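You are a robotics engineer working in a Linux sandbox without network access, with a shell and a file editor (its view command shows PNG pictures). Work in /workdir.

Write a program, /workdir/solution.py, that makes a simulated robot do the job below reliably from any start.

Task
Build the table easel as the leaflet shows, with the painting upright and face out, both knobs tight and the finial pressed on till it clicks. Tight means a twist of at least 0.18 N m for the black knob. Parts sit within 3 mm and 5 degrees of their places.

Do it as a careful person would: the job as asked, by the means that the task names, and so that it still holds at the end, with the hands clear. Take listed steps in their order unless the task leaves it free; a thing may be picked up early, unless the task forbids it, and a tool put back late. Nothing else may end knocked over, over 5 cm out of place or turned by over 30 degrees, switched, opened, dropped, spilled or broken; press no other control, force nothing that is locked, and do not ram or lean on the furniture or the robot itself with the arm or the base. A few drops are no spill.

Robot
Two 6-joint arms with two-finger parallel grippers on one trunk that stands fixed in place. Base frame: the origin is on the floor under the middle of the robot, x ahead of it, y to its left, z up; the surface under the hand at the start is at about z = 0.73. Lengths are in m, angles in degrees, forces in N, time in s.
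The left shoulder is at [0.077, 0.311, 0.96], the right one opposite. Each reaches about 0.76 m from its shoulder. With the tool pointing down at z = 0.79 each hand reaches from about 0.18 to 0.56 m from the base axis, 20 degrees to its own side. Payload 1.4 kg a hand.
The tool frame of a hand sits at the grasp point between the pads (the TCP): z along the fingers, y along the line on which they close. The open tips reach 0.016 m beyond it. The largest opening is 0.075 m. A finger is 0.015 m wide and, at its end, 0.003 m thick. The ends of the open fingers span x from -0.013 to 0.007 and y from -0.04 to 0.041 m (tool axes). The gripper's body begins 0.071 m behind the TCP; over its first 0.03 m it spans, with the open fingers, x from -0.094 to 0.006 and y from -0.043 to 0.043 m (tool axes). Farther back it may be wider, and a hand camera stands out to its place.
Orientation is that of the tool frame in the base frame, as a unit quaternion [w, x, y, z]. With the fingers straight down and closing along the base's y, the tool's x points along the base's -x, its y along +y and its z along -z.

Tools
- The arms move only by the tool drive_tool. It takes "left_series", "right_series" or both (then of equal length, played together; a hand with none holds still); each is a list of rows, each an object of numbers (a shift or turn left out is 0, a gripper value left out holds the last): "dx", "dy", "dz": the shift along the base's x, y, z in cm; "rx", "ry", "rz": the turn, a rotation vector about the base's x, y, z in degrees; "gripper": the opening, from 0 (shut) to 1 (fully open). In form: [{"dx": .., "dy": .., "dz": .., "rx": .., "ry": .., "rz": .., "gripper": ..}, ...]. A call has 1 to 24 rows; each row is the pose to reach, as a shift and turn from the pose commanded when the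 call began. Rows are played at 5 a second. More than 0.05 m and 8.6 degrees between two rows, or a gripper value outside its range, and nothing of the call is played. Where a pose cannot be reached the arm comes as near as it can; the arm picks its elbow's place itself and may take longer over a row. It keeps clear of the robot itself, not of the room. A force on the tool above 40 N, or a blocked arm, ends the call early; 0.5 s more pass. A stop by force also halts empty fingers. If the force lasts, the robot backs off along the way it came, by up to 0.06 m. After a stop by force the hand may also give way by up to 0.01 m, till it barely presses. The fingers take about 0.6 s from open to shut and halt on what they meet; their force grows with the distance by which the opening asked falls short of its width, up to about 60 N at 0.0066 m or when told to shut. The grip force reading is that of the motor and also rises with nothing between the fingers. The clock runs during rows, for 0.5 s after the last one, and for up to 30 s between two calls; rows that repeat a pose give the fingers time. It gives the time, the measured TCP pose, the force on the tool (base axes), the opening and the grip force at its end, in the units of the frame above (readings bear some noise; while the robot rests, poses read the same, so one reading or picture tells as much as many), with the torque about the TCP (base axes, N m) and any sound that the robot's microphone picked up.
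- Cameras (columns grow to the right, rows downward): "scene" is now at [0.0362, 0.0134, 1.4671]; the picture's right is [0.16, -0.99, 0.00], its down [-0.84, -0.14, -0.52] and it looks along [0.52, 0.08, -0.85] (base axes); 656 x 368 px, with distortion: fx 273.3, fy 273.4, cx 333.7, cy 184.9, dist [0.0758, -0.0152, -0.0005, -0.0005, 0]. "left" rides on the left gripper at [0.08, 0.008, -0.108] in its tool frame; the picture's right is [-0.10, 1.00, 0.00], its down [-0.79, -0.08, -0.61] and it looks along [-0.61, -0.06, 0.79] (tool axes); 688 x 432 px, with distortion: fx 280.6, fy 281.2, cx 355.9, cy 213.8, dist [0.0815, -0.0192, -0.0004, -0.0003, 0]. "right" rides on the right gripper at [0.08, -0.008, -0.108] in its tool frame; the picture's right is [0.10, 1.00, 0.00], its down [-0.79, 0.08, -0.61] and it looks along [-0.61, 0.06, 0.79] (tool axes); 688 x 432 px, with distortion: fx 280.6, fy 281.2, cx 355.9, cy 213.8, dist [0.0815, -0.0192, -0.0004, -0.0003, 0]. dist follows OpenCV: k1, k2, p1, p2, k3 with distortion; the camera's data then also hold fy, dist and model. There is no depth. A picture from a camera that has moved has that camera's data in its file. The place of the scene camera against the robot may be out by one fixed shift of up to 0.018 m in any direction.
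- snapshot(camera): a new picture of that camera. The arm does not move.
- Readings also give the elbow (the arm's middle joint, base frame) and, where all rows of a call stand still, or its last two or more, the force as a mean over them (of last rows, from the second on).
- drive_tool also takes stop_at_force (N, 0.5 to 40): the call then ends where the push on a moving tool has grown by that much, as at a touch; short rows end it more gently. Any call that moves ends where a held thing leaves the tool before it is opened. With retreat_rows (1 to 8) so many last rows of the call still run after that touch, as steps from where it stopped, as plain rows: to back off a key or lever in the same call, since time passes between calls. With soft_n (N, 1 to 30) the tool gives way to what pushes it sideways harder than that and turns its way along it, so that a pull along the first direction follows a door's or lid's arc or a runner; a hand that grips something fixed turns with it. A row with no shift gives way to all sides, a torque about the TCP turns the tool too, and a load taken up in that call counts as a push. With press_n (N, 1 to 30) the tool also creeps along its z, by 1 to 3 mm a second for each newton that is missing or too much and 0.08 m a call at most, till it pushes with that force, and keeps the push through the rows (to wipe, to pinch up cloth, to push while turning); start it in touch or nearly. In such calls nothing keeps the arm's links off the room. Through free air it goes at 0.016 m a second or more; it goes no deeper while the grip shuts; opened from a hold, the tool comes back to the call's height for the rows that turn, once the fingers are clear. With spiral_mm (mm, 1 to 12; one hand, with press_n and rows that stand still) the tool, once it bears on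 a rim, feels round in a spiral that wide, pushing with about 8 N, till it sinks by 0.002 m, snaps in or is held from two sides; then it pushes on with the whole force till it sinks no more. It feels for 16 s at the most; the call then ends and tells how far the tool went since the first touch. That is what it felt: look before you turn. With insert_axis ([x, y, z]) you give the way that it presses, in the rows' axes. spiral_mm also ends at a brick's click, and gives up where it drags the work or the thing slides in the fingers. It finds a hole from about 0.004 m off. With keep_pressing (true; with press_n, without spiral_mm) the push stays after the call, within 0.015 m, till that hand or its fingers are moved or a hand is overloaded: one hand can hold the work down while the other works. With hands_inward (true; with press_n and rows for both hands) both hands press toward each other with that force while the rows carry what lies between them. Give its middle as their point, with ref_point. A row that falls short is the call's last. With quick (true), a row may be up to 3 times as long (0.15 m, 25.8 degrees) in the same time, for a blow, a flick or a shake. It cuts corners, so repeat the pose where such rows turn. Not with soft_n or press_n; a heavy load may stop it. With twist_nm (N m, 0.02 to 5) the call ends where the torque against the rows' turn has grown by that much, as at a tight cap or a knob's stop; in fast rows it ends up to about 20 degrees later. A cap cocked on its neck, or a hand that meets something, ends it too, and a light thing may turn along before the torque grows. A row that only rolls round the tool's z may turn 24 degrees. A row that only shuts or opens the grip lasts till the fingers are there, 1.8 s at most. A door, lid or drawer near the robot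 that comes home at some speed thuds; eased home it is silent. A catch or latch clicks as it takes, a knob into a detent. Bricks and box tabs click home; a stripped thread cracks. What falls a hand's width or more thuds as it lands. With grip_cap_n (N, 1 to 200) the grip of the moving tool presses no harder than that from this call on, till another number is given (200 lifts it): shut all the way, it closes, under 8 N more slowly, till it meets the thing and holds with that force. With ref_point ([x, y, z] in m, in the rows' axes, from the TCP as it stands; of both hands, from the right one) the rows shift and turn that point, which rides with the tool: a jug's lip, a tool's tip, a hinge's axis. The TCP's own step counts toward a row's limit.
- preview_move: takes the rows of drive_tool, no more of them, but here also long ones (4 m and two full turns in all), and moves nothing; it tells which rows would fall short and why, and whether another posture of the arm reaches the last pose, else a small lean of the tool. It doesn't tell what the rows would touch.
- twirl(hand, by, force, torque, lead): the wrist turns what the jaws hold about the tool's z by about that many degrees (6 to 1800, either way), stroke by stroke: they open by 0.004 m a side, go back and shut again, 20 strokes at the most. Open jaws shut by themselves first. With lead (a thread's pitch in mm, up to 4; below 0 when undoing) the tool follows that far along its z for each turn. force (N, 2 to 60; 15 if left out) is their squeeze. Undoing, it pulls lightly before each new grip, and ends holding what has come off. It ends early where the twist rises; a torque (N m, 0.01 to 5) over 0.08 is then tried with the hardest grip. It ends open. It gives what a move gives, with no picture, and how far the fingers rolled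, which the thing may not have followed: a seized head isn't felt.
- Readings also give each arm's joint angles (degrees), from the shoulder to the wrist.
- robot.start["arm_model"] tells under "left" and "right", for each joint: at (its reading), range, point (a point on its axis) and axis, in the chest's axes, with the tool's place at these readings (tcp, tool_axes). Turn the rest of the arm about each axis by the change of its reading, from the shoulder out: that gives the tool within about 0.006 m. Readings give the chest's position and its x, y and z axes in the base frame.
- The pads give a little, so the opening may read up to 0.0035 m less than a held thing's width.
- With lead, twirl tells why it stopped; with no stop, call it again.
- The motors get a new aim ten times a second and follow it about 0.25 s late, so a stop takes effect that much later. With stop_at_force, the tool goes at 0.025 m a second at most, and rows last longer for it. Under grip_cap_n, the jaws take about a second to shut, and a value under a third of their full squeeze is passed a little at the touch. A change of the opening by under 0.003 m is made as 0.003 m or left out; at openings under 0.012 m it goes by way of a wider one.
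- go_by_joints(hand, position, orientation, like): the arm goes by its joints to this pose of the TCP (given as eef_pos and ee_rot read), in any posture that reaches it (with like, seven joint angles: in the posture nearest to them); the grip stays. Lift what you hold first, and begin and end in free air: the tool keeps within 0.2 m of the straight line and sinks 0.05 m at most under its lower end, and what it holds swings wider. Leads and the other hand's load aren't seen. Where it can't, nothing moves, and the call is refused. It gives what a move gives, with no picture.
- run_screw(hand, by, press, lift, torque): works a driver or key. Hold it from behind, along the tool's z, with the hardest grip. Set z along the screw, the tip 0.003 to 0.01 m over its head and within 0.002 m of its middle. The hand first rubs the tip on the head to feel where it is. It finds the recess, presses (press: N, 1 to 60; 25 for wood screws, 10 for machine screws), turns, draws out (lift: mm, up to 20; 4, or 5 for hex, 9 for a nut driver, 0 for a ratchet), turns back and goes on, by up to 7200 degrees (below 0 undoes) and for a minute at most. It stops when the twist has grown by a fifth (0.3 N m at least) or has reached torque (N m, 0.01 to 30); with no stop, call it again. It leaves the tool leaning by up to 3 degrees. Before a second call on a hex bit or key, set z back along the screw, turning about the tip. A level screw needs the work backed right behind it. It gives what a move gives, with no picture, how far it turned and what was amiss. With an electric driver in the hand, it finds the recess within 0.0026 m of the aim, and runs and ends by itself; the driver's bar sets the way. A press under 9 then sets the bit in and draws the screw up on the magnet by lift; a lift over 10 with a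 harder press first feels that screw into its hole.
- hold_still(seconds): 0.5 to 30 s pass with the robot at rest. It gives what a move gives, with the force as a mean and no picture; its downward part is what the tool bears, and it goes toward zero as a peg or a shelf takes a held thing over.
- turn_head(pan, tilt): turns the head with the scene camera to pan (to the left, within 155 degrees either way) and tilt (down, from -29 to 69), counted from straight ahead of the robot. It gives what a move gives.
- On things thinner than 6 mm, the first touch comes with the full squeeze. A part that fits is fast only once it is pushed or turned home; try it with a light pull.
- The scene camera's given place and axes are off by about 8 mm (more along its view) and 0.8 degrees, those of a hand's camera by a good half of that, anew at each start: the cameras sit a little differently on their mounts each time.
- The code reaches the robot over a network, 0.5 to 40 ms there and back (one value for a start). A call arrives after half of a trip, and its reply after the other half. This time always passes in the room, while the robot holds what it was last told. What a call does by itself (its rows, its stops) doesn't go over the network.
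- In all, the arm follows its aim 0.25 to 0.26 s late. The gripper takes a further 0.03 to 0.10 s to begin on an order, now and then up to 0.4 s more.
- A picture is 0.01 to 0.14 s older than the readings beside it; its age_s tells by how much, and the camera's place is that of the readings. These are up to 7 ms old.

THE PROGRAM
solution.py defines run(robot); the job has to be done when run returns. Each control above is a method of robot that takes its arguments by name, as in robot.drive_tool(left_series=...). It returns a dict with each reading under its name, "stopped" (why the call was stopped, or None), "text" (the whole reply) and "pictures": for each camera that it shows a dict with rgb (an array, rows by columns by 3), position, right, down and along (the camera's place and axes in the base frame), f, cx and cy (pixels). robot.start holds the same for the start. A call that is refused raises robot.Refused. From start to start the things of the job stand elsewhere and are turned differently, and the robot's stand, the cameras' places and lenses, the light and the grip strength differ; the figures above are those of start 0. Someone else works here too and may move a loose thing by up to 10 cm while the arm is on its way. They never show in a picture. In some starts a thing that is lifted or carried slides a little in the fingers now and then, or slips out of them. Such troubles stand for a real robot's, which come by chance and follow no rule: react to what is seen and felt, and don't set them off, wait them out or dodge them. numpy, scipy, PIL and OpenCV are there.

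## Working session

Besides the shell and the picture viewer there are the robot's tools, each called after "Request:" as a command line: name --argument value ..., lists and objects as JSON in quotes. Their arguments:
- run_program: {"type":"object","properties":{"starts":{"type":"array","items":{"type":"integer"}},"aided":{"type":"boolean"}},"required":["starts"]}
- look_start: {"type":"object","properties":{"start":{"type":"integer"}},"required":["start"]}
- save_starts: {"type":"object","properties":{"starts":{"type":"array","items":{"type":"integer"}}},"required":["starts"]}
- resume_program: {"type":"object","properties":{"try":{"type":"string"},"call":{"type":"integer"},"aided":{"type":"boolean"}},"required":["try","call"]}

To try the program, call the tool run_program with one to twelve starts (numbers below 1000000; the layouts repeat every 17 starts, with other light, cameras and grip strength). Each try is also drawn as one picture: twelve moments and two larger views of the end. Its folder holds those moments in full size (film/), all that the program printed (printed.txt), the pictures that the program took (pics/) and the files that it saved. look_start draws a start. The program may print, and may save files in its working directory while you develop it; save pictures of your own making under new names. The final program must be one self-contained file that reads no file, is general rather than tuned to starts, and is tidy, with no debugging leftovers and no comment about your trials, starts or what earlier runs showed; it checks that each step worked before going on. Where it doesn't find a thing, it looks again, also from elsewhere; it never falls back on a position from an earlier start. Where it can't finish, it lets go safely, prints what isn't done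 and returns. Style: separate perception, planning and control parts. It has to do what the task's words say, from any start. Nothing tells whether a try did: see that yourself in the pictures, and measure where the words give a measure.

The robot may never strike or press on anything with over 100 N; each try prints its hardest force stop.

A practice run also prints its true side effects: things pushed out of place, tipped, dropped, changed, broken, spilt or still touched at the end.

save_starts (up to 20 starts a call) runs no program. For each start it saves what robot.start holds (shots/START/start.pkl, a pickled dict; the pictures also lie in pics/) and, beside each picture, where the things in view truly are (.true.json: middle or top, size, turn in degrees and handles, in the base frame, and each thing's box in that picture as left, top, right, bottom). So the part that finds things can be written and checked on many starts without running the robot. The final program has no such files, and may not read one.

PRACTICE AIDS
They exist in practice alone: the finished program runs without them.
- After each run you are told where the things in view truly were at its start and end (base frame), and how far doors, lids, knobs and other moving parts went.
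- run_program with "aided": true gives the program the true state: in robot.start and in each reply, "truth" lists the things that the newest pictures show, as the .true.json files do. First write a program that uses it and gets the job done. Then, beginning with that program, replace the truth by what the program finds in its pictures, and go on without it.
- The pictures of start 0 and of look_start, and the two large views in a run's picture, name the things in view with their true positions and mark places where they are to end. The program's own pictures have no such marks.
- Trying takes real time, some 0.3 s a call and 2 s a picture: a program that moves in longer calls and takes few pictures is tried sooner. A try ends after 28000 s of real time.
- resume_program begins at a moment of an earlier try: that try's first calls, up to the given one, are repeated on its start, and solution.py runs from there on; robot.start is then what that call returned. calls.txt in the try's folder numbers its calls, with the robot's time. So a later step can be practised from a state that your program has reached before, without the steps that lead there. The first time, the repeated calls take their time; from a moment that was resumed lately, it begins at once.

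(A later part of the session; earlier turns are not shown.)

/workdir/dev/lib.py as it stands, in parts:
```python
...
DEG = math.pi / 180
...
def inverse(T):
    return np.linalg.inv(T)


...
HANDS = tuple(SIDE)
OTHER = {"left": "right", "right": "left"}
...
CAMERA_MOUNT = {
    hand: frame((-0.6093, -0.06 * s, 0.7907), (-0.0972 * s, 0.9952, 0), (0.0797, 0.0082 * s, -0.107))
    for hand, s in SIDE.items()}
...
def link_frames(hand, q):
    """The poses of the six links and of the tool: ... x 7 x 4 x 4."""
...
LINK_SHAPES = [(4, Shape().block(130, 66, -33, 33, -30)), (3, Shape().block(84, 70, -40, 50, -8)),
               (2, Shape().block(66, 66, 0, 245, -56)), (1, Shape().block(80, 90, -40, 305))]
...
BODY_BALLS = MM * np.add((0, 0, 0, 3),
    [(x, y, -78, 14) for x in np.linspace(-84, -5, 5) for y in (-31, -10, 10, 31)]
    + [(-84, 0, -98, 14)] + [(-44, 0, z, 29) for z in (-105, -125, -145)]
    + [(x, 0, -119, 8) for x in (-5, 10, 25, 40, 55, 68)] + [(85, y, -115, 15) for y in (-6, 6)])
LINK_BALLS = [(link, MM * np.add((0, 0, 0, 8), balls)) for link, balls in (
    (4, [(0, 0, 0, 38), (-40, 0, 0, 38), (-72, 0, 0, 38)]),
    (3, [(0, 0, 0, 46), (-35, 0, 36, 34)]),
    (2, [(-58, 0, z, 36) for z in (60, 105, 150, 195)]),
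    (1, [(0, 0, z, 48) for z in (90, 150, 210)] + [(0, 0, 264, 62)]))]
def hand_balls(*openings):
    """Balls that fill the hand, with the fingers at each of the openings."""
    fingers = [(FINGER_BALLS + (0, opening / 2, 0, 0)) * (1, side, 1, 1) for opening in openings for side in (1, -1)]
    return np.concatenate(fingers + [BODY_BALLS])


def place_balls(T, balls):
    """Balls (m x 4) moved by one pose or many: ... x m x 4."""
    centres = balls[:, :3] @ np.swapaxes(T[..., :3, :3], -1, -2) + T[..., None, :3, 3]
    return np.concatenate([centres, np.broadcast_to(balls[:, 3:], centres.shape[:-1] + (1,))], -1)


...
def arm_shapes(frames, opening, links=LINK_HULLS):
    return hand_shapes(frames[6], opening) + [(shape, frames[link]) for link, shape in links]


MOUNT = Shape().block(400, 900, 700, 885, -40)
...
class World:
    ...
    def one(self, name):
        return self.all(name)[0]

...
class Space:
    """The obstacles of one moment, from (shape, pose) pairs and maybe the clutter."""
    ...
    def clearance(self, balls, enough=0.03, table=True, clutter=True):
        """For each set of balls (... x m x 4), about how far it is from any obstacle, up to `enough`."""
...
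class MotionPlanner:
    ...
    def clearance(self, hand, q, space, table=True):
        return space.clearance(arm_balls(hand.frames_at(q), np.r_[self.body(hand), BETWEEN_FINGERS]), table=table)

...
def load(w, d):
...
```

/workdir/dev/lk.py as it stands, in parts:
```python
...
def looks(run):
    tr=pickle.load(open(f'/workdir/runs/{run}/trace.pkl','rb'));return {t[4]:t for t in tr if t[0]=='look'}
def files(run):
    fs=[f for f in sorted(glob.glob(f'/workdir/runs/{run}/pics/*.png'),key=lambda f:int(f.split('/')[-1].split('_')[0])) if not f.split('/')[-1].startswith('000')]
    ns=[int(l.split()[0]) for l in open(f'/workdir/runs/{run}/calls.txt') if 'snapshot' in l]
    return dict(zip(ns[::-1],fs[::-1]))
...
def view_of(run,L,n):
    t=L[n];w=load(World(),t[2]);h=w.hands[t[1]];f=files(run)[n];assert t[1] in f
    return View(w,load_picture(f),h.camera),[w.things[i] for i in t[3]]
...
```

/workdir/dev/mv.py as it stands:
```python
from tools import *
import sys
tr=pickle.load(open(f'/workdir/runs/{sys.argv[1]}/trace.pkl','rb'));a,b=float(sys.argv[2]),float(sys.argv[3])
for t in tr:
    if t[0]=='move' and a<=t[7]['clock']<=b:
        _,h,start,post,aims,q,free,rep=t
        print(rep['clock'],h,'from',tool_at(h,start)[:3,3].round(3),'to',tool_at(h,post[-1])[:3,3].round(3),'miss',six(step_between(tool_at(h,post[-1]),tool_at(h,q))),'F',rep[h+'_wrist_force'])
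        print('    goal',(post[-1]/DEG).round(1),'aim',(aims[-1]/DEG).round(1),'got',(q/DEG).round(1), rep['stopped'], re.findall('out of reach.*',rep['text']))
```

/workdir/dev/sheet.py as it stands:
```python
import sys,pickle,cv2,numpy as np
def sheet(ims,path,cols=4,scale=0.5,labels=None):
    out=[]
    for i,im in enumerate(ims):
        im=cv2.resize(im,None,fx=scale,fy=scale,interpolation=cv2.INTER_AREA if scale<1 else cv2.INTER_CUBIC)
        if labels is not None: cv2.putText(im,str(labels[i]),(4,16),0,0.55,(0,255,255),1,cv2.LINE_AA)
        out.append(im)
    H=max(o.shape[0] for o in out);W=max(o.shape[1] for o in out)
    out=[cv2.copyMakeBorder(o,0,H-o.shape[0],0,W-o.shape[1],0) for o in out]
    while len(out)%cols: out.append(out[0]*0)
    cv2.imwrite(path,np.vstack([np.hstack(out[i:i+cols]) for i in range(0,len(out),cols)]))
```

```bash
cd /workdir/dev; grep -n "STEP ledge" ../runs/040_start91/log.txt | head; awk '/STEP ledge/{f=1} /STEP painting/{f=0} f' ../runs/040_start91/log.txt | cut -c1-170 | head -70
```

```text
378: 524.7 STEP ledge
398: 585.1 STEP ledge
 524.7 STEP ledge
 524.7   head #290 26.0 [0.83]
 529.0   TRUE #292 [0.399, 0.059] 179.0 ('peg', [66, 1, 22])
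 529.0   look left #292 3 bad: [] [('ledge', 0.93, '[0.8 0.0 0.2|0.0 0.0 0.0]')]
 529.0   examine ledge 104.5
 529.0   leads ledge [43.  18.9 45.8]
 529.0  route ledge 8.6 left other hand [-4. -8. 15.] [ 0.13  0.   -0.99] [-0.  1. -0.] [0.29, -0.187, 0.926]
 544.9   look left #297 3 bad: [] [('ledge', 0.88, '[-0.0 0.5 -0.1|-0.0 -0.2 -0.1]')]
 546.8   look left #299 3 bad: [] [('ledge', 0.89, '[-0.5 0.1 -0.1|-0.2 0.1 -0.1]')]
 550.4   reach [1.9 -0.7 2.3|0.3 0.6 -0.1]
 553.9   reach [1.1 -0.1 0.1|0.2 0.3 -0.1]
 554.8   grip 0.0494 0.05 57.9
 556.9   look left #306 3 bad: [] [('ledge', 0.86, '[0.4 0.1 0.3|0.1 0.0 -0.1]')]
 556.9  route ledge 8.1 left other hand [-5. -8. 14.] [ 0.13 -0.   -0.99] [-0.  1. -0.] [0.29, -0.188, 0.928]
 569.5   look left #309 2 bad: [] [('ledge', 0.91, '[0.1 0.0 0.1|0.0 0.1 0.0]')]
 575.0   TRUE #312 [0.399, 0.059] 179.0 ('peg', [-66, 0, 22]) ('peg', [66, 1, 22])
 575.0   look right #312 4 bad: [] [('ledge', 0.91, '[-1.4 -0.9 -0.2|0.1 0.1 0.1]')]
 577.4   look right #314 5 bad: [] [('ledge', 0.89, '[-1.9 -0.1 0.2|-0.0 0.3 0.1]')]
 583.4   reach [-6.3 3.1 -7.3|-0.8 -1.4 0.7]
 585.1 SETBACK the right hand has met something
 585.1 STEP ledge
 585.1   TRUE #318 [0.399, 0.059] 179.0 ('peg', [-66, 0, 22])
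 585.1   head #318 18.0 [0.85]
 585.1  route ledge 36.8 left table [0.232, 0.346, 0.741]
 599.4   look left #321 3 bad: [] [('ledge', 0.9, '[-0.0 -0.0 0.0|0.0 -0.4 0.0]')]
 603.3   put down [0.2 0.7 -2.5|0.5 -0.1 0.0]
 607.0   look left #326 3 bad: [] [('ledge', 0.63, '[-7.5 -0.1 -0.9|-0.1 0.1 -0.2]')]
 607.0  route ledge 21.9 left table [22. -8. 18.] [-0.26  0.   -0.97] [-0.  1.  0.] [0.322, -0.122, 0.73]
 619.1   look left #330 2 bad: [] [('ledge', 0.58, '[2.3 0.8 -0.1|-0.3 -0.1 -0.5]')]
 621.0   look left #332 2 bad: [] [('ledge', 0.54, '[0.0 0.0 0.0|-0.0 -0.3 -0.2]')]
 624.6   reach [-0.9 0.1 -0.0|-0.1 0.0 -0.0]
 625.6   grip 0.0505 0.05 57.7
 627.7   look left #337 2 bad: [] [('ledge', 0.77, '[4.5 0.7 -10.2|1.3 -1.7 -0.6]')]
 627.7  route ledge 8.1 left other hand [19. -8. 28.] [-0.29 -0.02 -0.96] [-0.01  1.   -0.02] [0.329, -0.233, 0.973]
 639.2   look left #340 1 bad: [] [('ledge', 0.82, '[0.3 0.6 -0.6|2.7 -0.7 -0.0]')]
 642.8   TRUE #343 [0.399, 0.059] 179.0
 642.8   look right #343 4 bad: [] [('ledge', 0.85, '[-1.4 1.3 1.8|1.9 -0.2 0.4]')]
 644.7   look right #345 6 bad: [] [('ledge', 0.89, '[1.4 0.4 -0.7|0.6 0.1 0.0]')]
 648.2   reach [1.5 1.5 4.0|-0.3 0.6 0.2]
 651.8   reach [-0.9 -0.7 -0.4|-0.1 0.2 0.4]
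 652.8   grip 0.0135 0.014 58.7
 656.3   TRUE #353 [0.399, 0.059] 179.0 ('peg', [-66, 0, 22])
 656.3   look right #353 10 bad: [] [('ledge', 0.89, '[-0.0 -0.1 -0.1|-0.0 0.2 -0.1]')]
 656.3  route ledge 4.5 right other hand [-28.   6.   7.] [-0.5  -0.87 -0.  ] [-0. -0.  1.] [0.488, -0.059, 1.109]
 669.1   TRUE #357 [0.399, 0.059] 179.0
 669.1   look right #357 1 bad: [] [('ledge', 0.91, '[-0.0 -0.1 -0.0|-0.0 0.0 -0.2]')]
 675.1   look left #360 2 bad: [] [('ledge', 0.92, '[-0.5 0.1 0.3|0.0 0.0 -0.3]')]
 676.9   look left #362 1 bad: [] [('ledge', 0.93, '[-0.2 -0.1 0.1|0.0 0.0 0.0]')]
 680.4   reach [0.2 0.3 -0.7|-0.0 -0.1 0.1]
 681.4   grip 0.0205 0.0206 58.0
 684.6   look left #368 2 bad: [] [('ledge', 0.86, '[0.3 0.2 -0.1|-0.1 -0.0 -0.1]')]
 684.6  route ledge 0.6 left goal [ 35. -30.  10.] [-0.13  0.99  0.  ] [-0.  0. -1.] [0.399, 0.045, 0.804]
 684.6 CHECKPOINT 368 holding ledge
 689.0   move to 205.0: height 204.9 off [[-0.8, -0.4, 0.0], [-0.8, -0.2, 0.0]] rot [0.1 0.  0.2] sd 1.48 F [0.2, 0.1, 3.2] base [399.  56.] 179
 689.0   TRUE #371 [0.399, 0.059] 179.0 ('peg', [-66, 0, 22])
 689.0   look left #371 5 bad: [] [('ledge', 0.82, '[-0.1 0.0 -0.1|-0.1 0.1 0.1]'), ('upright', 0.92, '[0.0 -0.4 0.1|-0.0 0.0 0.1]'), ('upright', 0.9, '[-0.1 -0.5 0.0|-0.
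 689.0   seen height 204.8 off [[-1.5, -0.1, 0.0], [-1.5, -0.8, 0.0]] rot [ 0.1 -0.1  0.2] sd 1.34 F [0.2, 0.1, 3.2] base [399.  56.] 179
 689.0   outlook 1.34 -> 0.41
 693.5   TRUE #373 [0.399, 0.059] 179.0 ('peg', [-66, 0, 22]) ('peg', [66, 1, 22])
 693.5   look right #373 10 bad: [] [('ledge', 0.94, '[0.3 -0.4 0.1|0.2 -0.1 0.1]'), ('upright', 0.84, '[0.6 0.2 -0.3|0.1 -0.1 0.1]'), ('upright', 0.88, '[0.6 0.6 0.2|0.3
 693.5   seen height 205.1 off [[-1.6, -0.5, 0.0], [-1.6, -0.7, 0.0]] rot [0.2 0.1 0.1] sd 0.34 F [0.2, -1.3, 2.8] base [399.  56.] 180
 695.4   move to 199.0: height 198.9 off [[-1.7, -0.9, 0.0], [-1.7, -0.3, 0.0]] rot [-0.  -0.1  0.4] sd 0.46 F [1.3, 0.2, 3.2] base [399.  56.] 180
 697.3   move to 186.0: height 186.6 off [[-0.4, -0.5, 0.0], [-0.4, -0.2, 0.0]] rot [-0.1  0.3  0.3] sd 0.58 F [0.3, -1.5, 3.2] base [399.  56.] 180
 697.3   look left #376 7 bad: [] [('ledge', 0.82, '[-0.0 0.1 -0.1|-0.0 0.0 0.0]'), ('upright', 0.91, '[-0.2 0.1 0.1|0.0 0.0 -0.0]'), ('upright', 0.85, '[-0.2 0.1 0.0|0.0
 697.3   look right #377 10 bad: [] [('ledge', 0.95, '[0.2 -0.2 0.2|0.1 -0.0 0.0]'), ('upright', 0.82, '[0.3 -0.1 -0.0|-0.0 -0.0 0.1]'), ('upright', 0.85, '[0.3 0.0 0.1|-
 697.3   seen height 186.7 off [[-0.3, -0.7, 0.0], [-0.3, -0.3, 0.0]] rot [-0.1  0.4  0.3] sd 0.28 F [0.3, -1.5, 3.2] base [399.  56.] 180
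 702.7   move to -2.0: height 1.0 off [[0.2, 0.3, -0.0], [0.2, -0.3, 0.0]] rot [ 0.4  0.6 -0.3] sd 0.89 F [-3.7, 0.3, 5.4] base [399.  56.] 180
 702.7   look left #379 6 bad: [] [('ledge', 0.86, '[0.0 0.1 -0.0|-0.0 -0.0 -0.0]'), ('upright', 0.9, '[0.4 0.3 -0.4|-0.0 -0.1 -0.1]'), ('upright', 0.9, '[0.3 0.2 -0.2|0.
 702.7   look right #380 9 bad: [] [('ledge', 0.94, '[0.3 0.1 -0.0|0.0 0.0 -0.0]'), ('upright', 0.88, '[0.2 -0.0 -0.1|-0.0 -0.0 0.0]'), ('upright', 0.87, '[0.3 -0.1 -0.0|
 702.7   seen height 1.8 off [[0.3, 0.3, -0.0], [0.2, 0.2, -0.0]] rot [ 0.2  1.  -0. ] sd 0.45 F [-3.7, 0.3, 5.4] base [398.  56.] 179
```

```bash
cd /workdir/dev; python mv.py 040_start91 570 586 | cut -c1-200; python mv.py 040_start90 500 512 | cut -c1-200; cat > sc1.py <<'E'
from tools import *
def selfgap(h,q,op=0.03):
    fr=link_frames(h,np.array(q)*DEG)
    out=[]
    for name,balls in (('fing',hand_balls(op)[:-len(BODY_BALLS)]),('body',BODY_BALLS[:24]),('cam',BODY_BALLS[24:])):
        b=place_balls(fr[6],balls)
        out.append((name,[round(1e3*float(Space([(s,fr[l])]).clearance(b,0.2,table=False))) for l,s in LINK_SHAPES[1:]]+[round(1e3*float(Space([(MOUNT,np.eye(4))]).clearance(b,0.2,table=False)))]))
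    for l,balls in LINK_BALLS[:2]:
        b=place_balls(fr[l],balls)
        out.append((l,[round(1e3*float(Space([(s,fr[k])]).clearance(b,0.2,table=False))) for k,s in LINK_SHAPES[3:]]+[round(1e3*float(Space([(MOUNT,np.eye(4))]).clearance(b,0.2,table=False)))]))
    return out, (fr[6]@CAMERA_MOUNT[h])[:3,3].round(3), fr[4,:3,3].round(3)
for q in ([0,0,123,66,65,76],[0,7,132,50,57,76],[0,13,140,34,49,76]): print(selfgap('right',q))
print(selfgap('right',[45,-25,127,15,49,-107]))
E
python sc1.py; grep -n "def put_down" -A22 src/l1_skills.py
```

```text
574.1 right from [ 0.3  -0.42  1.03] to [ 0.28 -0.21  1.  ] miss [-2.6 0.2 -2.8|-0.5 -0.8 -0.3] F [5.5, -7.9, 7.1]
    goal [ -3.7  -9.4 114.3  76.   68.5  74.5] aim [ -3.1 -10.5 115.3  74.9  67.3  75.4] got [ -4.1  -9.9 113.9  76.1  69.2  74.1] None []
577.4 right from [ 0.28 -0.22  1.  ] to [ 0.28 -0.2   0.96] miss [-3.7 1.1 -4.6|-1.0 -1.3 -0.0] F [-0.8, -7.2, 8.0]
    goal [ -2.4  -6.7 123.1  66.   64.9  75.2] aim [ -1.7  -6.2 124.3  64.8  63.5  76.2] got [ -3.   -7.7 122.8  66.1  66.   75.1] None []
580.3 right from [ 0.28 -0.2   0.96] to [ 0.28 -0.18  0.91] miss [-4.9 2.3 -6.1|-0.6 -1.4 -0.0] F [1.1, -11.9, 11.2]
    goal [ -0.4   0.5 132.7  51.6  58.   76.6] aim [  0.5   1.4 133.9  50.4  56.3  77.7] got [ -1.4  -0.  131.8  52.6  59.4  75.9] None []
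583.4 right from [ 0.28 -0.18  0.91] to [ 0.27 -0.15  0.86] miss [-5.9 3.4 -7.4|-0.9 -1.2 0.7] F [3.0, -17.2, 13.0]
    goal [  3.3  13.1 139.7  33.6  48.8  79.2] aim [  4.3  14.3 141.   32.2  47.   80.5] got [  1.6  12.4 139.   35.   50.   78.6] None []
585.1 right from [ 0.28 -0.15  0.86] to [ 0.27 -0.16  0.88] miss [-3.4 8.3 -8.5|-1.9 -0.8 -0.1] F [1.6, -6.1, 1.9]
    goal [ -0.8  10.9 136.9  42.   49.2  74.1] aim [ -1.3   9.8 136.2  42.7  47.4  73.4] got [ -2.2  10.2 135.8  42.3  49.7  73.8] None []
506.4 right from [ 0.3  -0.42  1.03] to [0.27 0.01 1.11] miss [31.2 21.2 -20.9|-3.6 9.2 4.4] F [0.3, -2.4, 0.4]
    goal [  44.8  -25.   127.5   14.7   48.9 -107.4] aim [  45.1  -25.9  128.7   13.7   47.8 -108.2] got [  41.4  -25.9  127.9   17.5   55.8 -105.7] None []
508.5 right from [ 0.3  -0.01  1.1 ] to [ 0.36 -0.09  1.13] miss [1.4 2.0 1.7|-0.2 -0.1 0.2] F [-1.9, 1.0, -6.2]
    goal [ 28.8 -24.9 118.5  25.9  61.5 -91.3] aim [ 28.3 -25.1 117.4  26.6  62.3 -90.5] got [ 28.7 -24.6 118.8  25.6  61.3 -91.2] None []
([('fing', [90, 81, 122, 88]), ('body', [11, 16, 120, 88]), ('cam', [34, 40, 133, 147]), (4, [141, 137]), (3, [144, 173])], array([ 0.27, -0.17,  1.07]), array([ 0.31, -0.3 ,  1.07]))
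([('fing', [76, 86, 125, 84]), ('body', [10, 27, 121, 82]), ('cam', [24, 34, 125, 116]), (4, [134, 101]), (3, [128, 137])], array([ 0.27, -0.17,  1.02]), array([ 0.31, -0.3 ,  1.  ]))
([('fing', [64, 76, 125, 76]), ('body', [8, 43, 120, 73]), ('cam', [24, 38, 112, 96]), (4, [125, 89]), (3, [109, 90])], array([ 0.26, -0.17,  0.99]), array([ 0.29, -0.3 ,  0.95]))
([('fing', [64, 107, 200, 200]), ('body', [8, 55, 200, 200]), ('cam', [73, 122, 200, 200]), (4, [191, 200]), (3, [138, 200])], array([ 0.34, -0.08,  1.16]), array([ 0.22, -0.14,  1.17]))
167:    def put_down(self, thing, spot):
168-        hand = thing.holder
169-        self.attempt = hand, spot @ inverse(thing.local)
170-        self.make_room(hand, [spot @ inverse(thing.local)])
171-        self.go(hand, hand.joints_to_reach(shift(z=0.03) @ spot @ inverse(thing.local)))
172-        self.look(hand, [thing])
173-        self.rig.line(hand, shift(z=8 * MM) @ spot @ inverse(thing.local))
174-        self.rig.line(hand, shift(z=-2.5 * MM) @ spot @ inverse(thing.local), 0.02, free=False)
175-        off = step_between(pose(None, thing.middle), pose(None, thing.middle) @ pose(thing.pose[:3, :3] @ spot[:3, :3].T))
176-        x, y, _ = thing.middle - apply(spot, thing.shape.middle)
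177-        T = shift(x, y) @ spot @ turn(spot[2, :3] * off[5])
178-        note("  put down", six(step_between(T, thing.pose)))  # DEV
179-        self.stir(thing)
180-        self.world.put(thing, T, on_a_level(T, 2, 2, 0.5, 0.3))
181-        self.open_and_withdraw(hand, thing.width)
182-        if not self.look(hand, [thing]):
183-            raise Missing(thing)
184-
185-    def check_on(self, hand, thing):
186-        self.world.loosen(thing, on_a_level(thing.pose, 0.7, 0.5, 0.3, 0.5))
187-        if not self.look(hand, [thing]):
188-            raise Missing(thing)
189-
```

```bash
cd /workdir/dev; cat > sc2.py <<'E'
from tools import *
import sys
tr=pickle.load(open(f'/workdir/runs/{sys.argv[1]}/trace.pkl','rb'));a,b=float(sys.argv[2]),float(sys.argv[3])
for t in tr:
    if t[0]=='move' and a<=t[7]['clock']<=b:
        _,h,start,post,aims,q,free,rep=t
        print(rep['clock'],h,[(k,rep[k+'_wrist_force'],rep[k+'_joint angles'],rep[k+'_grip_width']) for k in HANDS])
        fr={k:link_frames(k,np.array(rep[k+'_joint angles'])[[0,1,3,4,5,6]]*DEG) for k in HANDS}
        for k in HANDS:
            o=OTHER[k];sh=arm_shapes(fr[o],rep[o+'_grip_width'],LINK_SHAPES)
            print('   ',k,'hand balls vs other shapes',[round(1e3*float(Space([s]).clearance(place_balls(fr[k][6],hand_balls(rep[k+'_grip_width'])),0.1,table=False))) for s in sh], 'links', [round(1e3*float(Space(sh).clearance(place_balls(fr[k][l],b_),0.1,table=False))) for l,b_ in LINK_BALLS])
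E
python sc2.py 040_start91 565 586 | cut -c1-230;  python sc2.py 040_start90 495 509 | cut -c1-230
```

```text
569.5 left [('left', [2.5, -0.8, 3.6], [65.0, 19.9, 0.0, 120.6, -31.5, 84.2, -11.9], 0.0494), ('right', [1.5, 0.2, -3.8], [-23.3, -0.1, 0.0, 91.8, 78.0, 90.1, -19.6], 0.0489)]
    left hand balls vs other shapes [100, 100, 100, 100, 100, 100, 100, 100] links [100, 100, 100, 100]
    right hand balls vs other shapes [100, 100, 100, 100, 100, 100, 100, 100] links [100, 100, 100, 84]
574.1 right [('left', [0.1, 2.7, 1.1], [65.0, 20.9, 0.0, 121.8, -29.5, 84.9, -11.8], 0.0494), ('right', [5.5, -7.9, 7.1], [-4.0, -10.0, 0.0, 114.1, 76.0, 69.2, 74.2], 0.0489)]
    left hand balls vs other shapes [39, 32, 59, 96, 100, 100, 100, 92] links [32, 69, 100, 100]
    right hand balls vs other shapes [48, 48, 57, 100, 53, 100, 100, 100] links [100, 100, 100, 100]
577.4 right [('left', [-1.0, 4.1, -1.7], [65.1, 21.9, 0.0, 122.9, -24.3, 85.8, -11.9], 0.0494), ('right', [-0.8, -7.2, 8.0], [-3.1, -7.6, 0.0, 122.7, 66.2, 65.9, 75.0], 0.0618)]
    left hand balls vs other shapes [35, 33, 56, 88, 100, 100, 100, 96] links [21, 66, 100, 100]
    right hand balls vs other shapes [41, 45, 52, 100, 47, 100, 100, 100] links [100, 100, 100, 88]
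580.3 right [('left', [-1.1, 7.6, -4.4], [64.7, 23.0, 0.0, 124.5, -17.4, 87.1, -12.0], 0.0494), ('right', [1.1, -11.9, 11.2], [-1.5, 0.0, 0.0, 131.8, 52.6, 59.3, 75.9], 0.0618)]
    left hand balls vs other shapes [36, 33, 54, 82, 100, 100, 100, 100] links [20, 66, 100, 100]
    right hand balls vs other shapes [35, 35, 50, 100, 41, 88, 100, 100] links [100, 100, 100, 100]
583.4 right [('left', [-1.3, 12.9, -5.4], [64.4, 24.1, 0.0, 126.3, -9.7, 88.8, -12.8], 0.0494), ('right', [3.0, -17.2, 13.0], [1.6, 12.5, 0.0, 139.0, 35.0, 50.0, 78.5], 0.0618)]
    left hand balls vs other shapes [37, 31, 52, 79, 100, 100, 100, 100] links [19, 66, 100, 100]
    right hand balls vs other shapes [32, 32, 49, 100, 38, 83, 100, 100] links [100, 100, 100, 100]
585.1 right [('left', [-2.4, 12.0, -6.9], [64.3, 24.1, 0.0, 126.3, -15.3, 88.9, -12.8], 0.0494), ('right', [1.6, -6.1, 1.9], [-2.2, 10.1, 0.0, 135.9, 42.2, 49.7, 73.9], 0.0618)]
    left hand balls vs other shapes [36, 32, 56, 91, 100, 100, 100, 100] links [25, 68, 100, 100]
    right hand balls vs other shapes [47, 46, 55, 100, 50, 100, 100, 100] links [100, 100, 100, 100]
496.1 left [('left', [6.1, 0.7, 2.7], [16.5, -17.2, 0.0, 113.7, 49.5, 25.1, -50.1], 0.0496), ('right', [1.1, 1.9, -4.4], [-23.3, -0.3, 0.0, 91.9, 78.3, 89.4, -20.1], 0.0488)]
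    left hand balls vs other shapes [100, 100, 100, 100, 100, 100, 100, 100] links [100, 100, 100, 100]
    right hand balls vs other shapes [100, 100, 100, 100, 100, 100, 100, 100] links [100, 100, 100, 100]
506.4 right [('left', [1.5, 6.5, 1.4], [16.2, -17.8, 0.0, 114.0, 54.7, 25.3, -50.4], 0.0496), ('right', [0.3, -2.4, 0.4], [41.4, -25.8, 0.0, 127.8, 17.6, 55.9, -105.6], 0.0259)]
    left hand balls vs other shapes [78, 78, 100, 100, 100, 100, 100, 100] links [100, 100, 100, 100]
    right hand balls vs other shapes [79, 79, 100, 100, 100, 100, 100, 100] links [100, 100, 100, 100]
508.5 right [('left', [2.2, 1.8, 0.8], [16.4, -17.8, 0.0, 113.9, 51.8, 24.9, -50.7], 0.0496), ('right', [-1.9, 1.0, -6.2], [28.6, -24.7, 0.0, 118.9, 25.6, 61.2, -91.3], 0.0259)]
    left hand balls vs other shapes [100, 100, 100, 100, 100, 100, 100, 100] links [100, 100, 100, 100]
    right hand balls vs other shapes [100, 100, 100, 100, 100, 100, 100, 100] links [100, 100, 100, 100]
```

```bash
cd /workdir/dev; cat lk.py; cat crop.py; ls ../runs/040_start91/pics | sed -n '1,3p'; ls ../runs/040_start91/pics | grep -E "^0?(31[0-9])"
```

```text
from tools import *
import sys
def looks(run):
    tr=pickle.load(open(f'/workdir/runs/{run}/trace.pkl','rb'));return {t[4]:t for t in tr if t[0]=='look'}
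def files(run):
    fs=[f for f in sorted(glob.glob(f'/workdir/runs/{run}/pics/*.png'),key=lambda f:int(f.split('/')[-1].split('_')[0])) if not f.split('/')[-1].startswith('000')]
    ns=[int(l.split()[0]) for l in open(f'/workdir/runs/{run}/calls.txt') if 'snapshot' in l]
    return dict(zip(ns[::-1],fs[::-1]))
def load_picture(f):
    d=json.load(open(f[:-4]+'.json'));d['rgb']=cv2.imread(f)[:,:,::-1].copy();return Picture(d)
def view_of(run,L,n):
    t=L[n];w=load(World(),t[2]);h=w.hands[t[1]];f=files(run)[n];assert t[1] in f
    return View(w,load_picture(f),h.camera),[w.things[i] for i in t[3]]
if __name__=='__main__':
    run=sys.argv[1];L=looks(run);ims=[];ns=list(map(int,sys.argv[2:]))
    for n in ns:
        v,wanted=view_of(run,L,n);w=v.world
        near=[t for t in w.things if t.known and np.linalg.norm(t.middle-v.pose[:3,3])<0.4+t.shape.radius]
        f=v.check(near);ims.append(draw(v,near,marks=f))
    sheet(ims,'/tmp/lk.png',2,1.0,ns)
"""crop.py RUN n...: crops round the first wanted thing, plain and with its edges"""
from lk import *
run=sys.argv[1];L=looks(run);ims=[];ns=list(map(int,sys.argv[2:]))
for n in ns:
    v,wanted=view_of(run,L,n);w=v.world;t=wanted[0]
    f=v.check([t for t in w.things if t.known and np.linalg.norm(t.middle-v.pose[:3,3])<0.4+t.shape.radius])
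    c=apply(inverse(v.pose),t.middle);p=v.picture.project(c[None])[0];r=max(20,1.8*t.shape.radius/c[2]*280);k=110/r
    im=cv2.warpAffine(v.picture.rgb[:,:,::-1].copy(),np.array([[k,0,110-k*p[0]],[0,k,110-k*p[1]]]),(220,220),flags=cv2.INTER_CUBIC);im=np.clip(255*(im/255.)**0.7,0,255).astype(np.uint8)
    im2=im.copy()
    for q in v.render([t],2.0)[0].pixel: cv2.circle(im2,tuple(((q-p)*k+110).astype(int)),1,(0,255,0) if f.get(t) else (0,0,255),-1)
    ims.append(np.vstack([im,im2]))
sheet(ims,'/tmp/lk.png',6,1.0,ns)
000_left.json
000_left.png
000_right.json
311_right.json
311_right.png
313_right.json
313_right.png
316_left.json
316_left.png
317_right.json
317_right.png
319_right.json
319_right.png
```

```bash
cd /workdir/dev; ls ../runs/040_start91/pics | grep -E "^(30[5-9]|31[0-9]|32[0-2]).*png"; sed -n '305,322p' ../runs/040_start91/calls.txt | cut -c1-120; grep -n "def draw" -A16 tools.py
```

```text
305_left.png
306_right.png
308_right.png
311_right.png
313_right.png
316_left.png
317_right.png
319_right.png
321_right.png
305 556.9 s drive_tool
306 556.9 s snapshot
307 565.1 s drive_tool
308 569.5 s drive_tool
309 569.5 s snapshot
310 574.1 s drive_tool
311 575.0 s drive_tool
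312 575.0 s snapshot
313 577.4 s drive_tool
314 577.4 s snapshot
315 580.3 s drive_tool
316 583.4 s drive_tool
317 585.1 s drive_tool
318 585.1 s snapshot
319 594.4 s drive_tool
320 599.4 s drive_tool
321 599.4 s snapshot
322 601.4 s drive_tool
14:def draw(view,nodes=None,z=1.0,centre=None,size=None,gam=0.8,marks=None):
15-    P=view.picture;w=view.world;nodes=nodes or [t for t in w.things if t.known]
16-    size=size or (int(P.width*z),int(P.height*z));c=np.array([P.width/2,P.height/2]) if centre is None else P.project(apply(inverse(view.pose),centre))
17-    s=-z if view.camera is not w.head else z
18-    M=np.array([[s,0,size[0]/2-s*c[0]],[0,s,size[1]/2-s*c[1]]]);im=cv2.warpAffine((255*(P.rgb[:,:,::-1]/255.)**gam).astype(np.uint8),M,size,flags=cv2.INTER_CUBIC)
19-    if nodes:
20-        E,S=view.render(nodes,4/max(1,z/1.5))
21-        for p,o in zip(E.pixel@M[:,:2].T+M[:,2],E.owner):
22-            ok=None if marks is None else marks.get(nodes[o])
23-            cv2.circle(im,tuple((p*16).astype(int)),12,(255,255,0) if ok is None else (0,255,0) if ok else (0,0,255),-1,cv2.LINE_AA,4)
24-    return im
25-import glob
26-NAMES['ribbed parts board']='tray'
27-def truth_things(s):
28-    d={}
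29-    for f in sorted(glob.glob(f'/workdir/shots/{s}/pics/*.true.json')):
30-        for t in json.load(open(f))['things']: d[(t['name'],tuple(t['centre']))]=t
```

```bash
cd /workdir/dev; cat > sc3.py <<'E'
from lk import *
run='040_start91';F=files(run);print([F.get(n) for n in (309,312,314,318)])
L=looks(run)
for n in (312,314):
    v,_=view_of(run,L,n);w=v.world;l,r=w.hands['left'],w.hands['right'];t=w.one('ledge')
    print(n,'ledge vs right shapes',[round(1e3*float(Space([s]).clearance(place_balls(t.pose,t.kind.balls),0.1,table=False))) for s in arm_shapes(r.frames,r.opening,LINK_SHAPES)])
    print('  right cam in left tool',(inverse(l.pose)@r.camera.pose)[:3,3].round(3),'left cam in right tool',(inverse(r.pose)@l.camera.pose)[:3,3].round(3), 'right tool in left', (inverse(l.pose)@r.pose).round(2))
ims=[cv2.imread(F[n]) for n in (312,314)]
im=cv2.imread(F[318]);ims.append(cv2.resize(im[130:350,300:650],(688,432),interpolation=cv2.INTER_CUBIC))
ims.append(cv2.resize(im,(688,432)))
sheet(ims,'/tmp/lk.png',2,1.0,[312,314,318,318])
E
python sc3.py
```

```text
['/workdir/runs/040_start91/pics/347_left.png', '/workdir/runs/040_start91/pics/350_right.png', '/workdir/runs/040_start91/pics/352_right.png', '/workdir/runs/040_start91/pics/357_scene.png']
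312 ledge vs right shapes [12, 0, 78, 100, 100, 100, 100, 100]
  right cam in left tool [-0.21 -0.   -0.09] left cam in right tool [ 0.13 -0.01  0.18] right tool in left [[ 0.09 -0.03  1.   -0.11]
 [-0.01  1.    0.03  0.01]
 [-1.   -0.02  0.09  0.  ]
 [ 0.    0.    0.    1.  ]]
314 ledge vs right shapes [13, -1, 78, 100, 100, 100, 100, 100]
  right cam in left tool [-0.21 -0.   -0.09] left cam in right tool [ 0.14 -0.01  0.17] right tool in left [[ 0.15 -0.03  0.99 -0.11]
 [-0.02  1.    0.03  0.01]
 [-0.99 -0.02  0.15  0.  ]
 [ 0.    0.    0.    1.  ]]
```

View /tmp/lk.png

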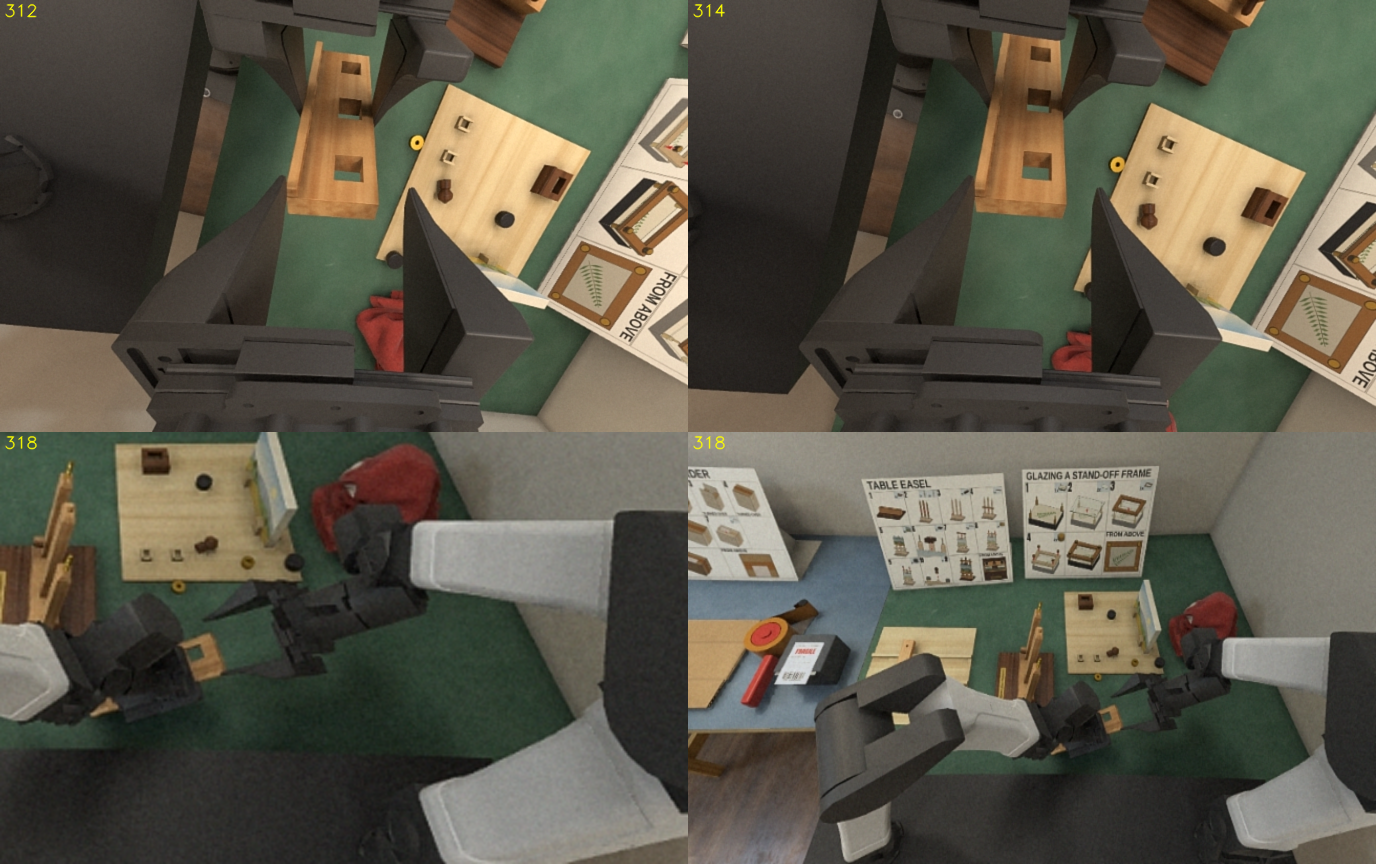

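```bash
cd /workdir/dev; cat src/l1_skills.py
```

```text
# ======================================================================
# Control, part 2: looking, taking, passing and putting down
# ======================================================================

class Handling:
    def __init__(self, world, rig, planner):
        self.world, self.rig, self.planner = world, rig, planner
        self.attempt, self.in_view, self.easel_misses = None, set(), 0

    def make_room(self, hand, tools):
        """Takes the other arm away if it is too near to some poses of this one's tool."""
        other = self.world.other(hand)
        if not self.world.held_by(other) and self.planner.in_the_way(hand, tools):
            self.park(other)

    def go(self, hand, posture, opening=None):
        """Takes a hand to a posture; the other arm makes room if it has to. The fingers narrow before, or widen after."""
        other = self.world.other(hand)
        if opening is not None and opening < hand.opening - MM:
            self.rig.grip(hand, opening)
        self.make_room(hand, hand.frames_at(posture)[6:])
        path = self.planner.path(hand, posture)
        if path is None and not self.world.held_by(other):
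            self.park(other)
            path = self.planner.path(hand, posture)
        if path is None:
            raise Setback(f"the {hand.name} arm has no free way")
        self.rig.travel(hand, path)
        self.shake(hand)
        if opening is not None and opening > hand.opening + MM:
            self.rig.grip(hand, opening)

    def park(self, hand):
        """Takes a hand out of the way, after the other one if that blocks it."""
        for mover in (hand, self.world.other(hand), hand):
            if np.abs(hand.q - PARKED).max() < 5 * DEG:
                return
            path = self.planner.path(mover, PARKED)
            if path is not None:
                self.rig.travel(mover, path)
                self.shake(mover)

    def shake(self, hand, shift_mm=0.3, turn_deg=0.5):
        """What a hand holds may have shifted a little in its fingers."""
        thing = self.world.held_by(hand)
        if thing:
            self.world.loosen(thing, thing.slipping(shift_mm, turn_deg))

    def close_on(self, hand, thing, tool, width):
        """Grips a part that lies between the fingers, which centre it and square it up."""
        off = step_between(hand.pose, thing.pose @ tool) * (1, 0, 1, 0, 1, 0)
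        self.rig.grip(hand, max(0.0, width - thing.kind.squeeze))
        note("  grip", hand.opening, width, self.rig.reply[hand.name + "_finger_force"])  # DEV
        if not thing.kind.fills(hand.opening, width):
            self.open_and_withdraw(hand, width + 5 * MM)
            raise Missing(thing)
        self.world.put(thing, hand.pose @ nudge(off) @ inverse(tool), np.zeros((6, 6)), hand, hand)
        self.shake(hand, 0.9, 1.6)
        thing.place, thing.width, thing.fast, hand.load = None, width, False, thing.kind.mass

    def stir(self, thing):
        """Whatever lies near a part that is taken or put down may shift a little."""
        for other in self.world.things:
            is_loose = other.known and other.parent is None
            if is_loose and np.linalg.norm(other.middle - thing.middle) < other.shape.radius + thing.shape.radius:
                self.world.loosen(other, 0.3 ** 2 * other.surprises)

    def observe(self, hand, wanted=()):
        """Updates the belief from a new picture of a hand's camera; gives the view and the merit of each thing in it."""
        view = View(self.world, self.rig.picture(hand.name), hand.camera)
        TRACE.append(("look", hand.name, dump(self.world), [self.world.things.index(t) for t in wanted], self.rig.robot.count))  # DEV
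        before = [inverse(view.pose) @ t.pose for t in wanted]  # DEV
        if self.world.doubt(hand.camera, hand)[1, 1] > (0.4 * MM) ** 2:
            view.match_fingers()
        found = view.check([thing for thing in self.world.things if thing in wanted
                            or thing.known and np.linalg.norm(thing.middle - view.pose[:3, 3]) < 0.4 + thing.shape.radius])
        note("  look", hand.name, "#%d" % self.rig.robot.count, len(found), "bad:", [t.kind.name for t in found if not found[t]], [(t.kind.name, found.get(t) and round(float(found[t]), 2), six(step_between(b, inverse(view.pose) @ t.pose))) for t, b in zip(wanted, before)])  # DEV
        return view, found

    def watch_easel(self, matches):
        """The easel has moved if several pictures in a row show few of its parts where they are believed to be."""
        if len(matches) > 2:
            self.easel_misses = self.easel_misses + 1 if np.mean(matches) < 0.3 else 0
        if self.easel_misses > 2:
            self.easel_misses = 0
            raise Missing(self.world.one("base"))

    def look(self, hand, wanted=()):
        """Gives those of the wanted things that a new picture shows where they are believed to be."""
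        view, found = self.observe(hand, wanted)
        self.watch_easel([bool(found[thing]) for thing in found if thing.place])
        for thing in found:
            is_due = found[thing] if thing.kind.name == "painting" else thing in wanted and not thing.parent
            if is_due and len(thing.other_ways) and view.turn_right_way_round(thing) and thing in wanted:
                raise TurnedRound(thing)
        self.in_view = set(found)
        return {thing for thing in wanted if found.get(thing)}

    def examine(self, thing):
        """Looks at a part from where its telling details show, till it is clear which way round it is."""
        for _ in range(3):
            outlook = len(thing.other_ways) and self.planner.best_close_look(thing)
            if not outlook:
                return
            self.go(*outlook)
            self.world.loosen(thing, on_a_level(thing.pose, 0.7, 0.5, 0.3, 0.5))
            view, found = self.observe(outlook[0], [thing])
            note("  examine", thing.kind.name, "%.1f" % view.telling(thing))  # DEV
            if view.turn_right_way_round(thing):
                if thing.holder:
                    raise TurnedRound(thing)
            elif not found.get(thing):
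                raise Missing(thing)

    def reach(self, hand, goal):
        """Takes the tool along its own axis to a pose; backs off and comes again if it lands too far off."""
        aim = goal
        for tolerance in (1.5 * MM, 2 * MM, 2.5 * MM, math.inf):
            self.rig.line(hand, aim, 0.04)
            miss = step_between(goal, hand.pose)[:3]
            note("  reach", six(step_between(goal, hand.pose)))  # DEV
            if np.linalg.norm(miss * (1, 0.6, 1)) < tolerance:
                break
            aim = aim @ shift(*np.clip(-0.4 * miss, -MM, MM))
            self.rig.line(hand, goal @ shift(z=min(miss[2], 0) - 16 * MM))
            if miss[2] < -6 * MM:
                raise Stopped(f"the {hand.name} hand has met something")

    def seize(self, hand, thing, tool, width):
        """Brings the fingers round a part, looking twice on the way, and shuts them."""
        self.attempt = hand, thing.pose @ tool
        opening = self.planner.opening_round(hand, thing, tool, width)
        self.go(hand, hand.joints_to_reach(thing.pose @ tool @ shift(z=-BACK_OFF)), opening)
        for back in (BACK_OFF, 0.6 * BACK_OFF):
            if not thing.parent:
                self.world.loosen(thing, on_a_level(thing.pose, 0.7, 0.5, 0.3, 0.5))
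            if not self.look(hand, [thing]) and (thing in self.in_view or not thing.place):
                raise Setback(f"the {thing.place.name} is not seen clearly") if thing.place else Missing(thing)
            self.rig.line(hand, thing.pose @ tool @ shift(z=0.4 * BACK_OFF - back))
        self.reach(hand, thing.pose @ tool)
        self.close_on(hand, thing, tool, width)

    def take(self, hand, thing, grasp):
        """Takes a part from where it rests, or from the other hand."""
        giver, held_before = thing.holder, thing.width
        self.seize(hand, thing, grasp.tool[0], grasp.width[0])
        if giver:
            self.open_and_withdraw(giver, held_before)
        else:
            self.stir(thing)
            self.rig.line(hand, shift(*resting(thing.pose, thing.kind).clear) @ hand.pose)
        self.look(hand, [thing])

    def open_and_withdraw(self, hand, width):
        self.rig.grip(hand, width + LEAVING_SLACK)
        hand.load = 0.0
        self.rig.line(hand, self.planner.way_out(hand, BACK_OFF))
        if self.planner.clearance(hand, hand.q, self.planner.space()) < 5 * MM:
            self.rig.line(hand, self.planner.way_out(hand, BACK_OFF / 2))

    def pass_over(self, thing, route):
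        giver = thing.holder
        self.go(giver, giver.joints_to_reach(route.pose @ inverse(thing.local)))
        self.look(giver, [thing])
        self.take(self.world.other(giver), thing, route.next_grasp)

    def put_down(self, thing, spot):
        hand = thing.holder
        self.attempt = hand, spot @ inverse(thing.local)
        self.make_room(hand, [spot @ inverse(thing.local)])
        self.go(hand, hand.joints_to_reach(shift(z=0.03) @ spot @ inverse(thing.local)))
        self.look(hand, [thing])
        self.rig.line(hand, shift(z=8 * MM) @ spot @ inverse(thing.local))
        self.rig.line(hand, shift(z=-2.5 * MM) @ spot @ inverse(thing.local), 0.02, free=False)
        off = step_between(pose(None, thing.middle), pose(None, thing.middle) @ pose(thing.pose[:3, :3] @ spot[:3, :3].T))
        x, y, _ = thing.middle - apply(spot, thing.shape.middle)
        T = shift(x, y) @ spot @ turn(spot[2, :3] * off[5])
        note("  put down", six(step_between(T, thing.pose)))  # DEV
        self.stir(thing)
        self.world.put(thing, T, on_a_level(T, 2, 2, 0.5, 0.3))
        self.open_and_withdraw(hand, thing.width)
        if not self.look(hand, [thing]):
            raise Missing(thing)

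    def check_on(self, hand, thing):
        self.world.loosen(thing, on_a_level(thing.pose, 0.7, 0.5, 0.3, 0.5))
        if not self.look(hand, [thing]):
            raise Missing(thing)

    def scoop(self, hand, thing, grasp, tools):
        """Slides the lower finger under an edge of the fallen painting, raises it till it lies along the pads, and takes it."""
        self.attempt, way = (hand, tools[2]), inverse(thing.pose) @ tools[1:]
        self.park(self.world.other(hand))
        self.go(hand, hand.joints_to_reach(tools[0]), SCOOP_OPENING)
        self.check_on(hand, thing)
        for tool in shift(z=-2 * MM) @ thing.pose @ way:
            self.rig.line(hand, tool, 0.02, free=False)
            note("  scoop", six(step_between(tool, hand.pose)))  # DEV
        self.stir(thing)
        self.world.put(thing, hand.pose @ inverse(grasp.tool[0]), thing.surprises)
        self.close_on(hand, thing, grasp.tool[0], grasp.width[0])
        self.shake(hand, 3, 4)
        self.rig.line(hand, shift(*resting(thing.pose, thing.kind).clear) @ hand.pose)
        self.look(hand, [thing])

    def shove(self, hand, thing, start, end):
        """Pushes or drags a part with the shut fingertips; afterward it has to be found anew."""
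        self.attempt, tip = (hand, start), (start @ FINGERTIP)[:3, 3]
        spot = apply(inverse(thing.pose), tip)
        self.park(self.world.other(hand))
        self.go(hand, hand.joints_to_reach(shift(z=0.03) @ start), FULL_OPENING)
        self.check_on(hand, thing)
        start, end = shift(*apply(thing.pose, spot) - tip) @ np.array([start, end])
        self.rig.line(hand, shift(z=0.018) @ start, opening=0.0)
        self.rig.line(hand, start, 0.03, free=False)
        self.rig.line(hand, end, 0.03, free=False)
        self.rig.line(hand, shift(z=0.03) @ blend(start, end, 0.85), via=[blend(start, end, 0.85)], free=False)
        self.rig.grip(hand, FULL_OPENING / 2)
        self.stir(thing)
        self.attempt = None
        raise Missing(thing, "had to be pushed within reach")

    def bring(self, thing, goal):
        """Gets the part into a hand that can put it at the goal; gives the look-alike pose that it will have there."""
        for _ in range(7):
            _, route = self.planner.easiest([thing], goal)
            note(" route", thing.kind.name, "%.1f" % route.cost, route.hand.name, route.then, *([(route.grasp.tool[0, :3, 3] * 1e3).round(), route.grasp.tool[0, :3, 2].round(2), route.grasp.tool[0, :3, 1].round(2)] if route.grasp else []), route.pose[..., :3, 3].round(3).tolist())  # DEV
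            if route.then == "shove":
                self.shove(route.hand, thing, *route.pose)
            elif route.then == "scoop":
                self.scoop(route.hand, thing, route.grasp, route.pose)
            elif not thing.holder:
                self.park(self.world.other(route.hand))
                self.take(route.hand, thing, route.grasp)
            elif route.then == "other hand":
                self.pass_over(thing, route)
            elif route.then == "table":
                self.put_down(thing, route.pose)
            else:
                return route.pose
        raise Setback(f"no way was found to hold the {thing.kind.name} right")
```

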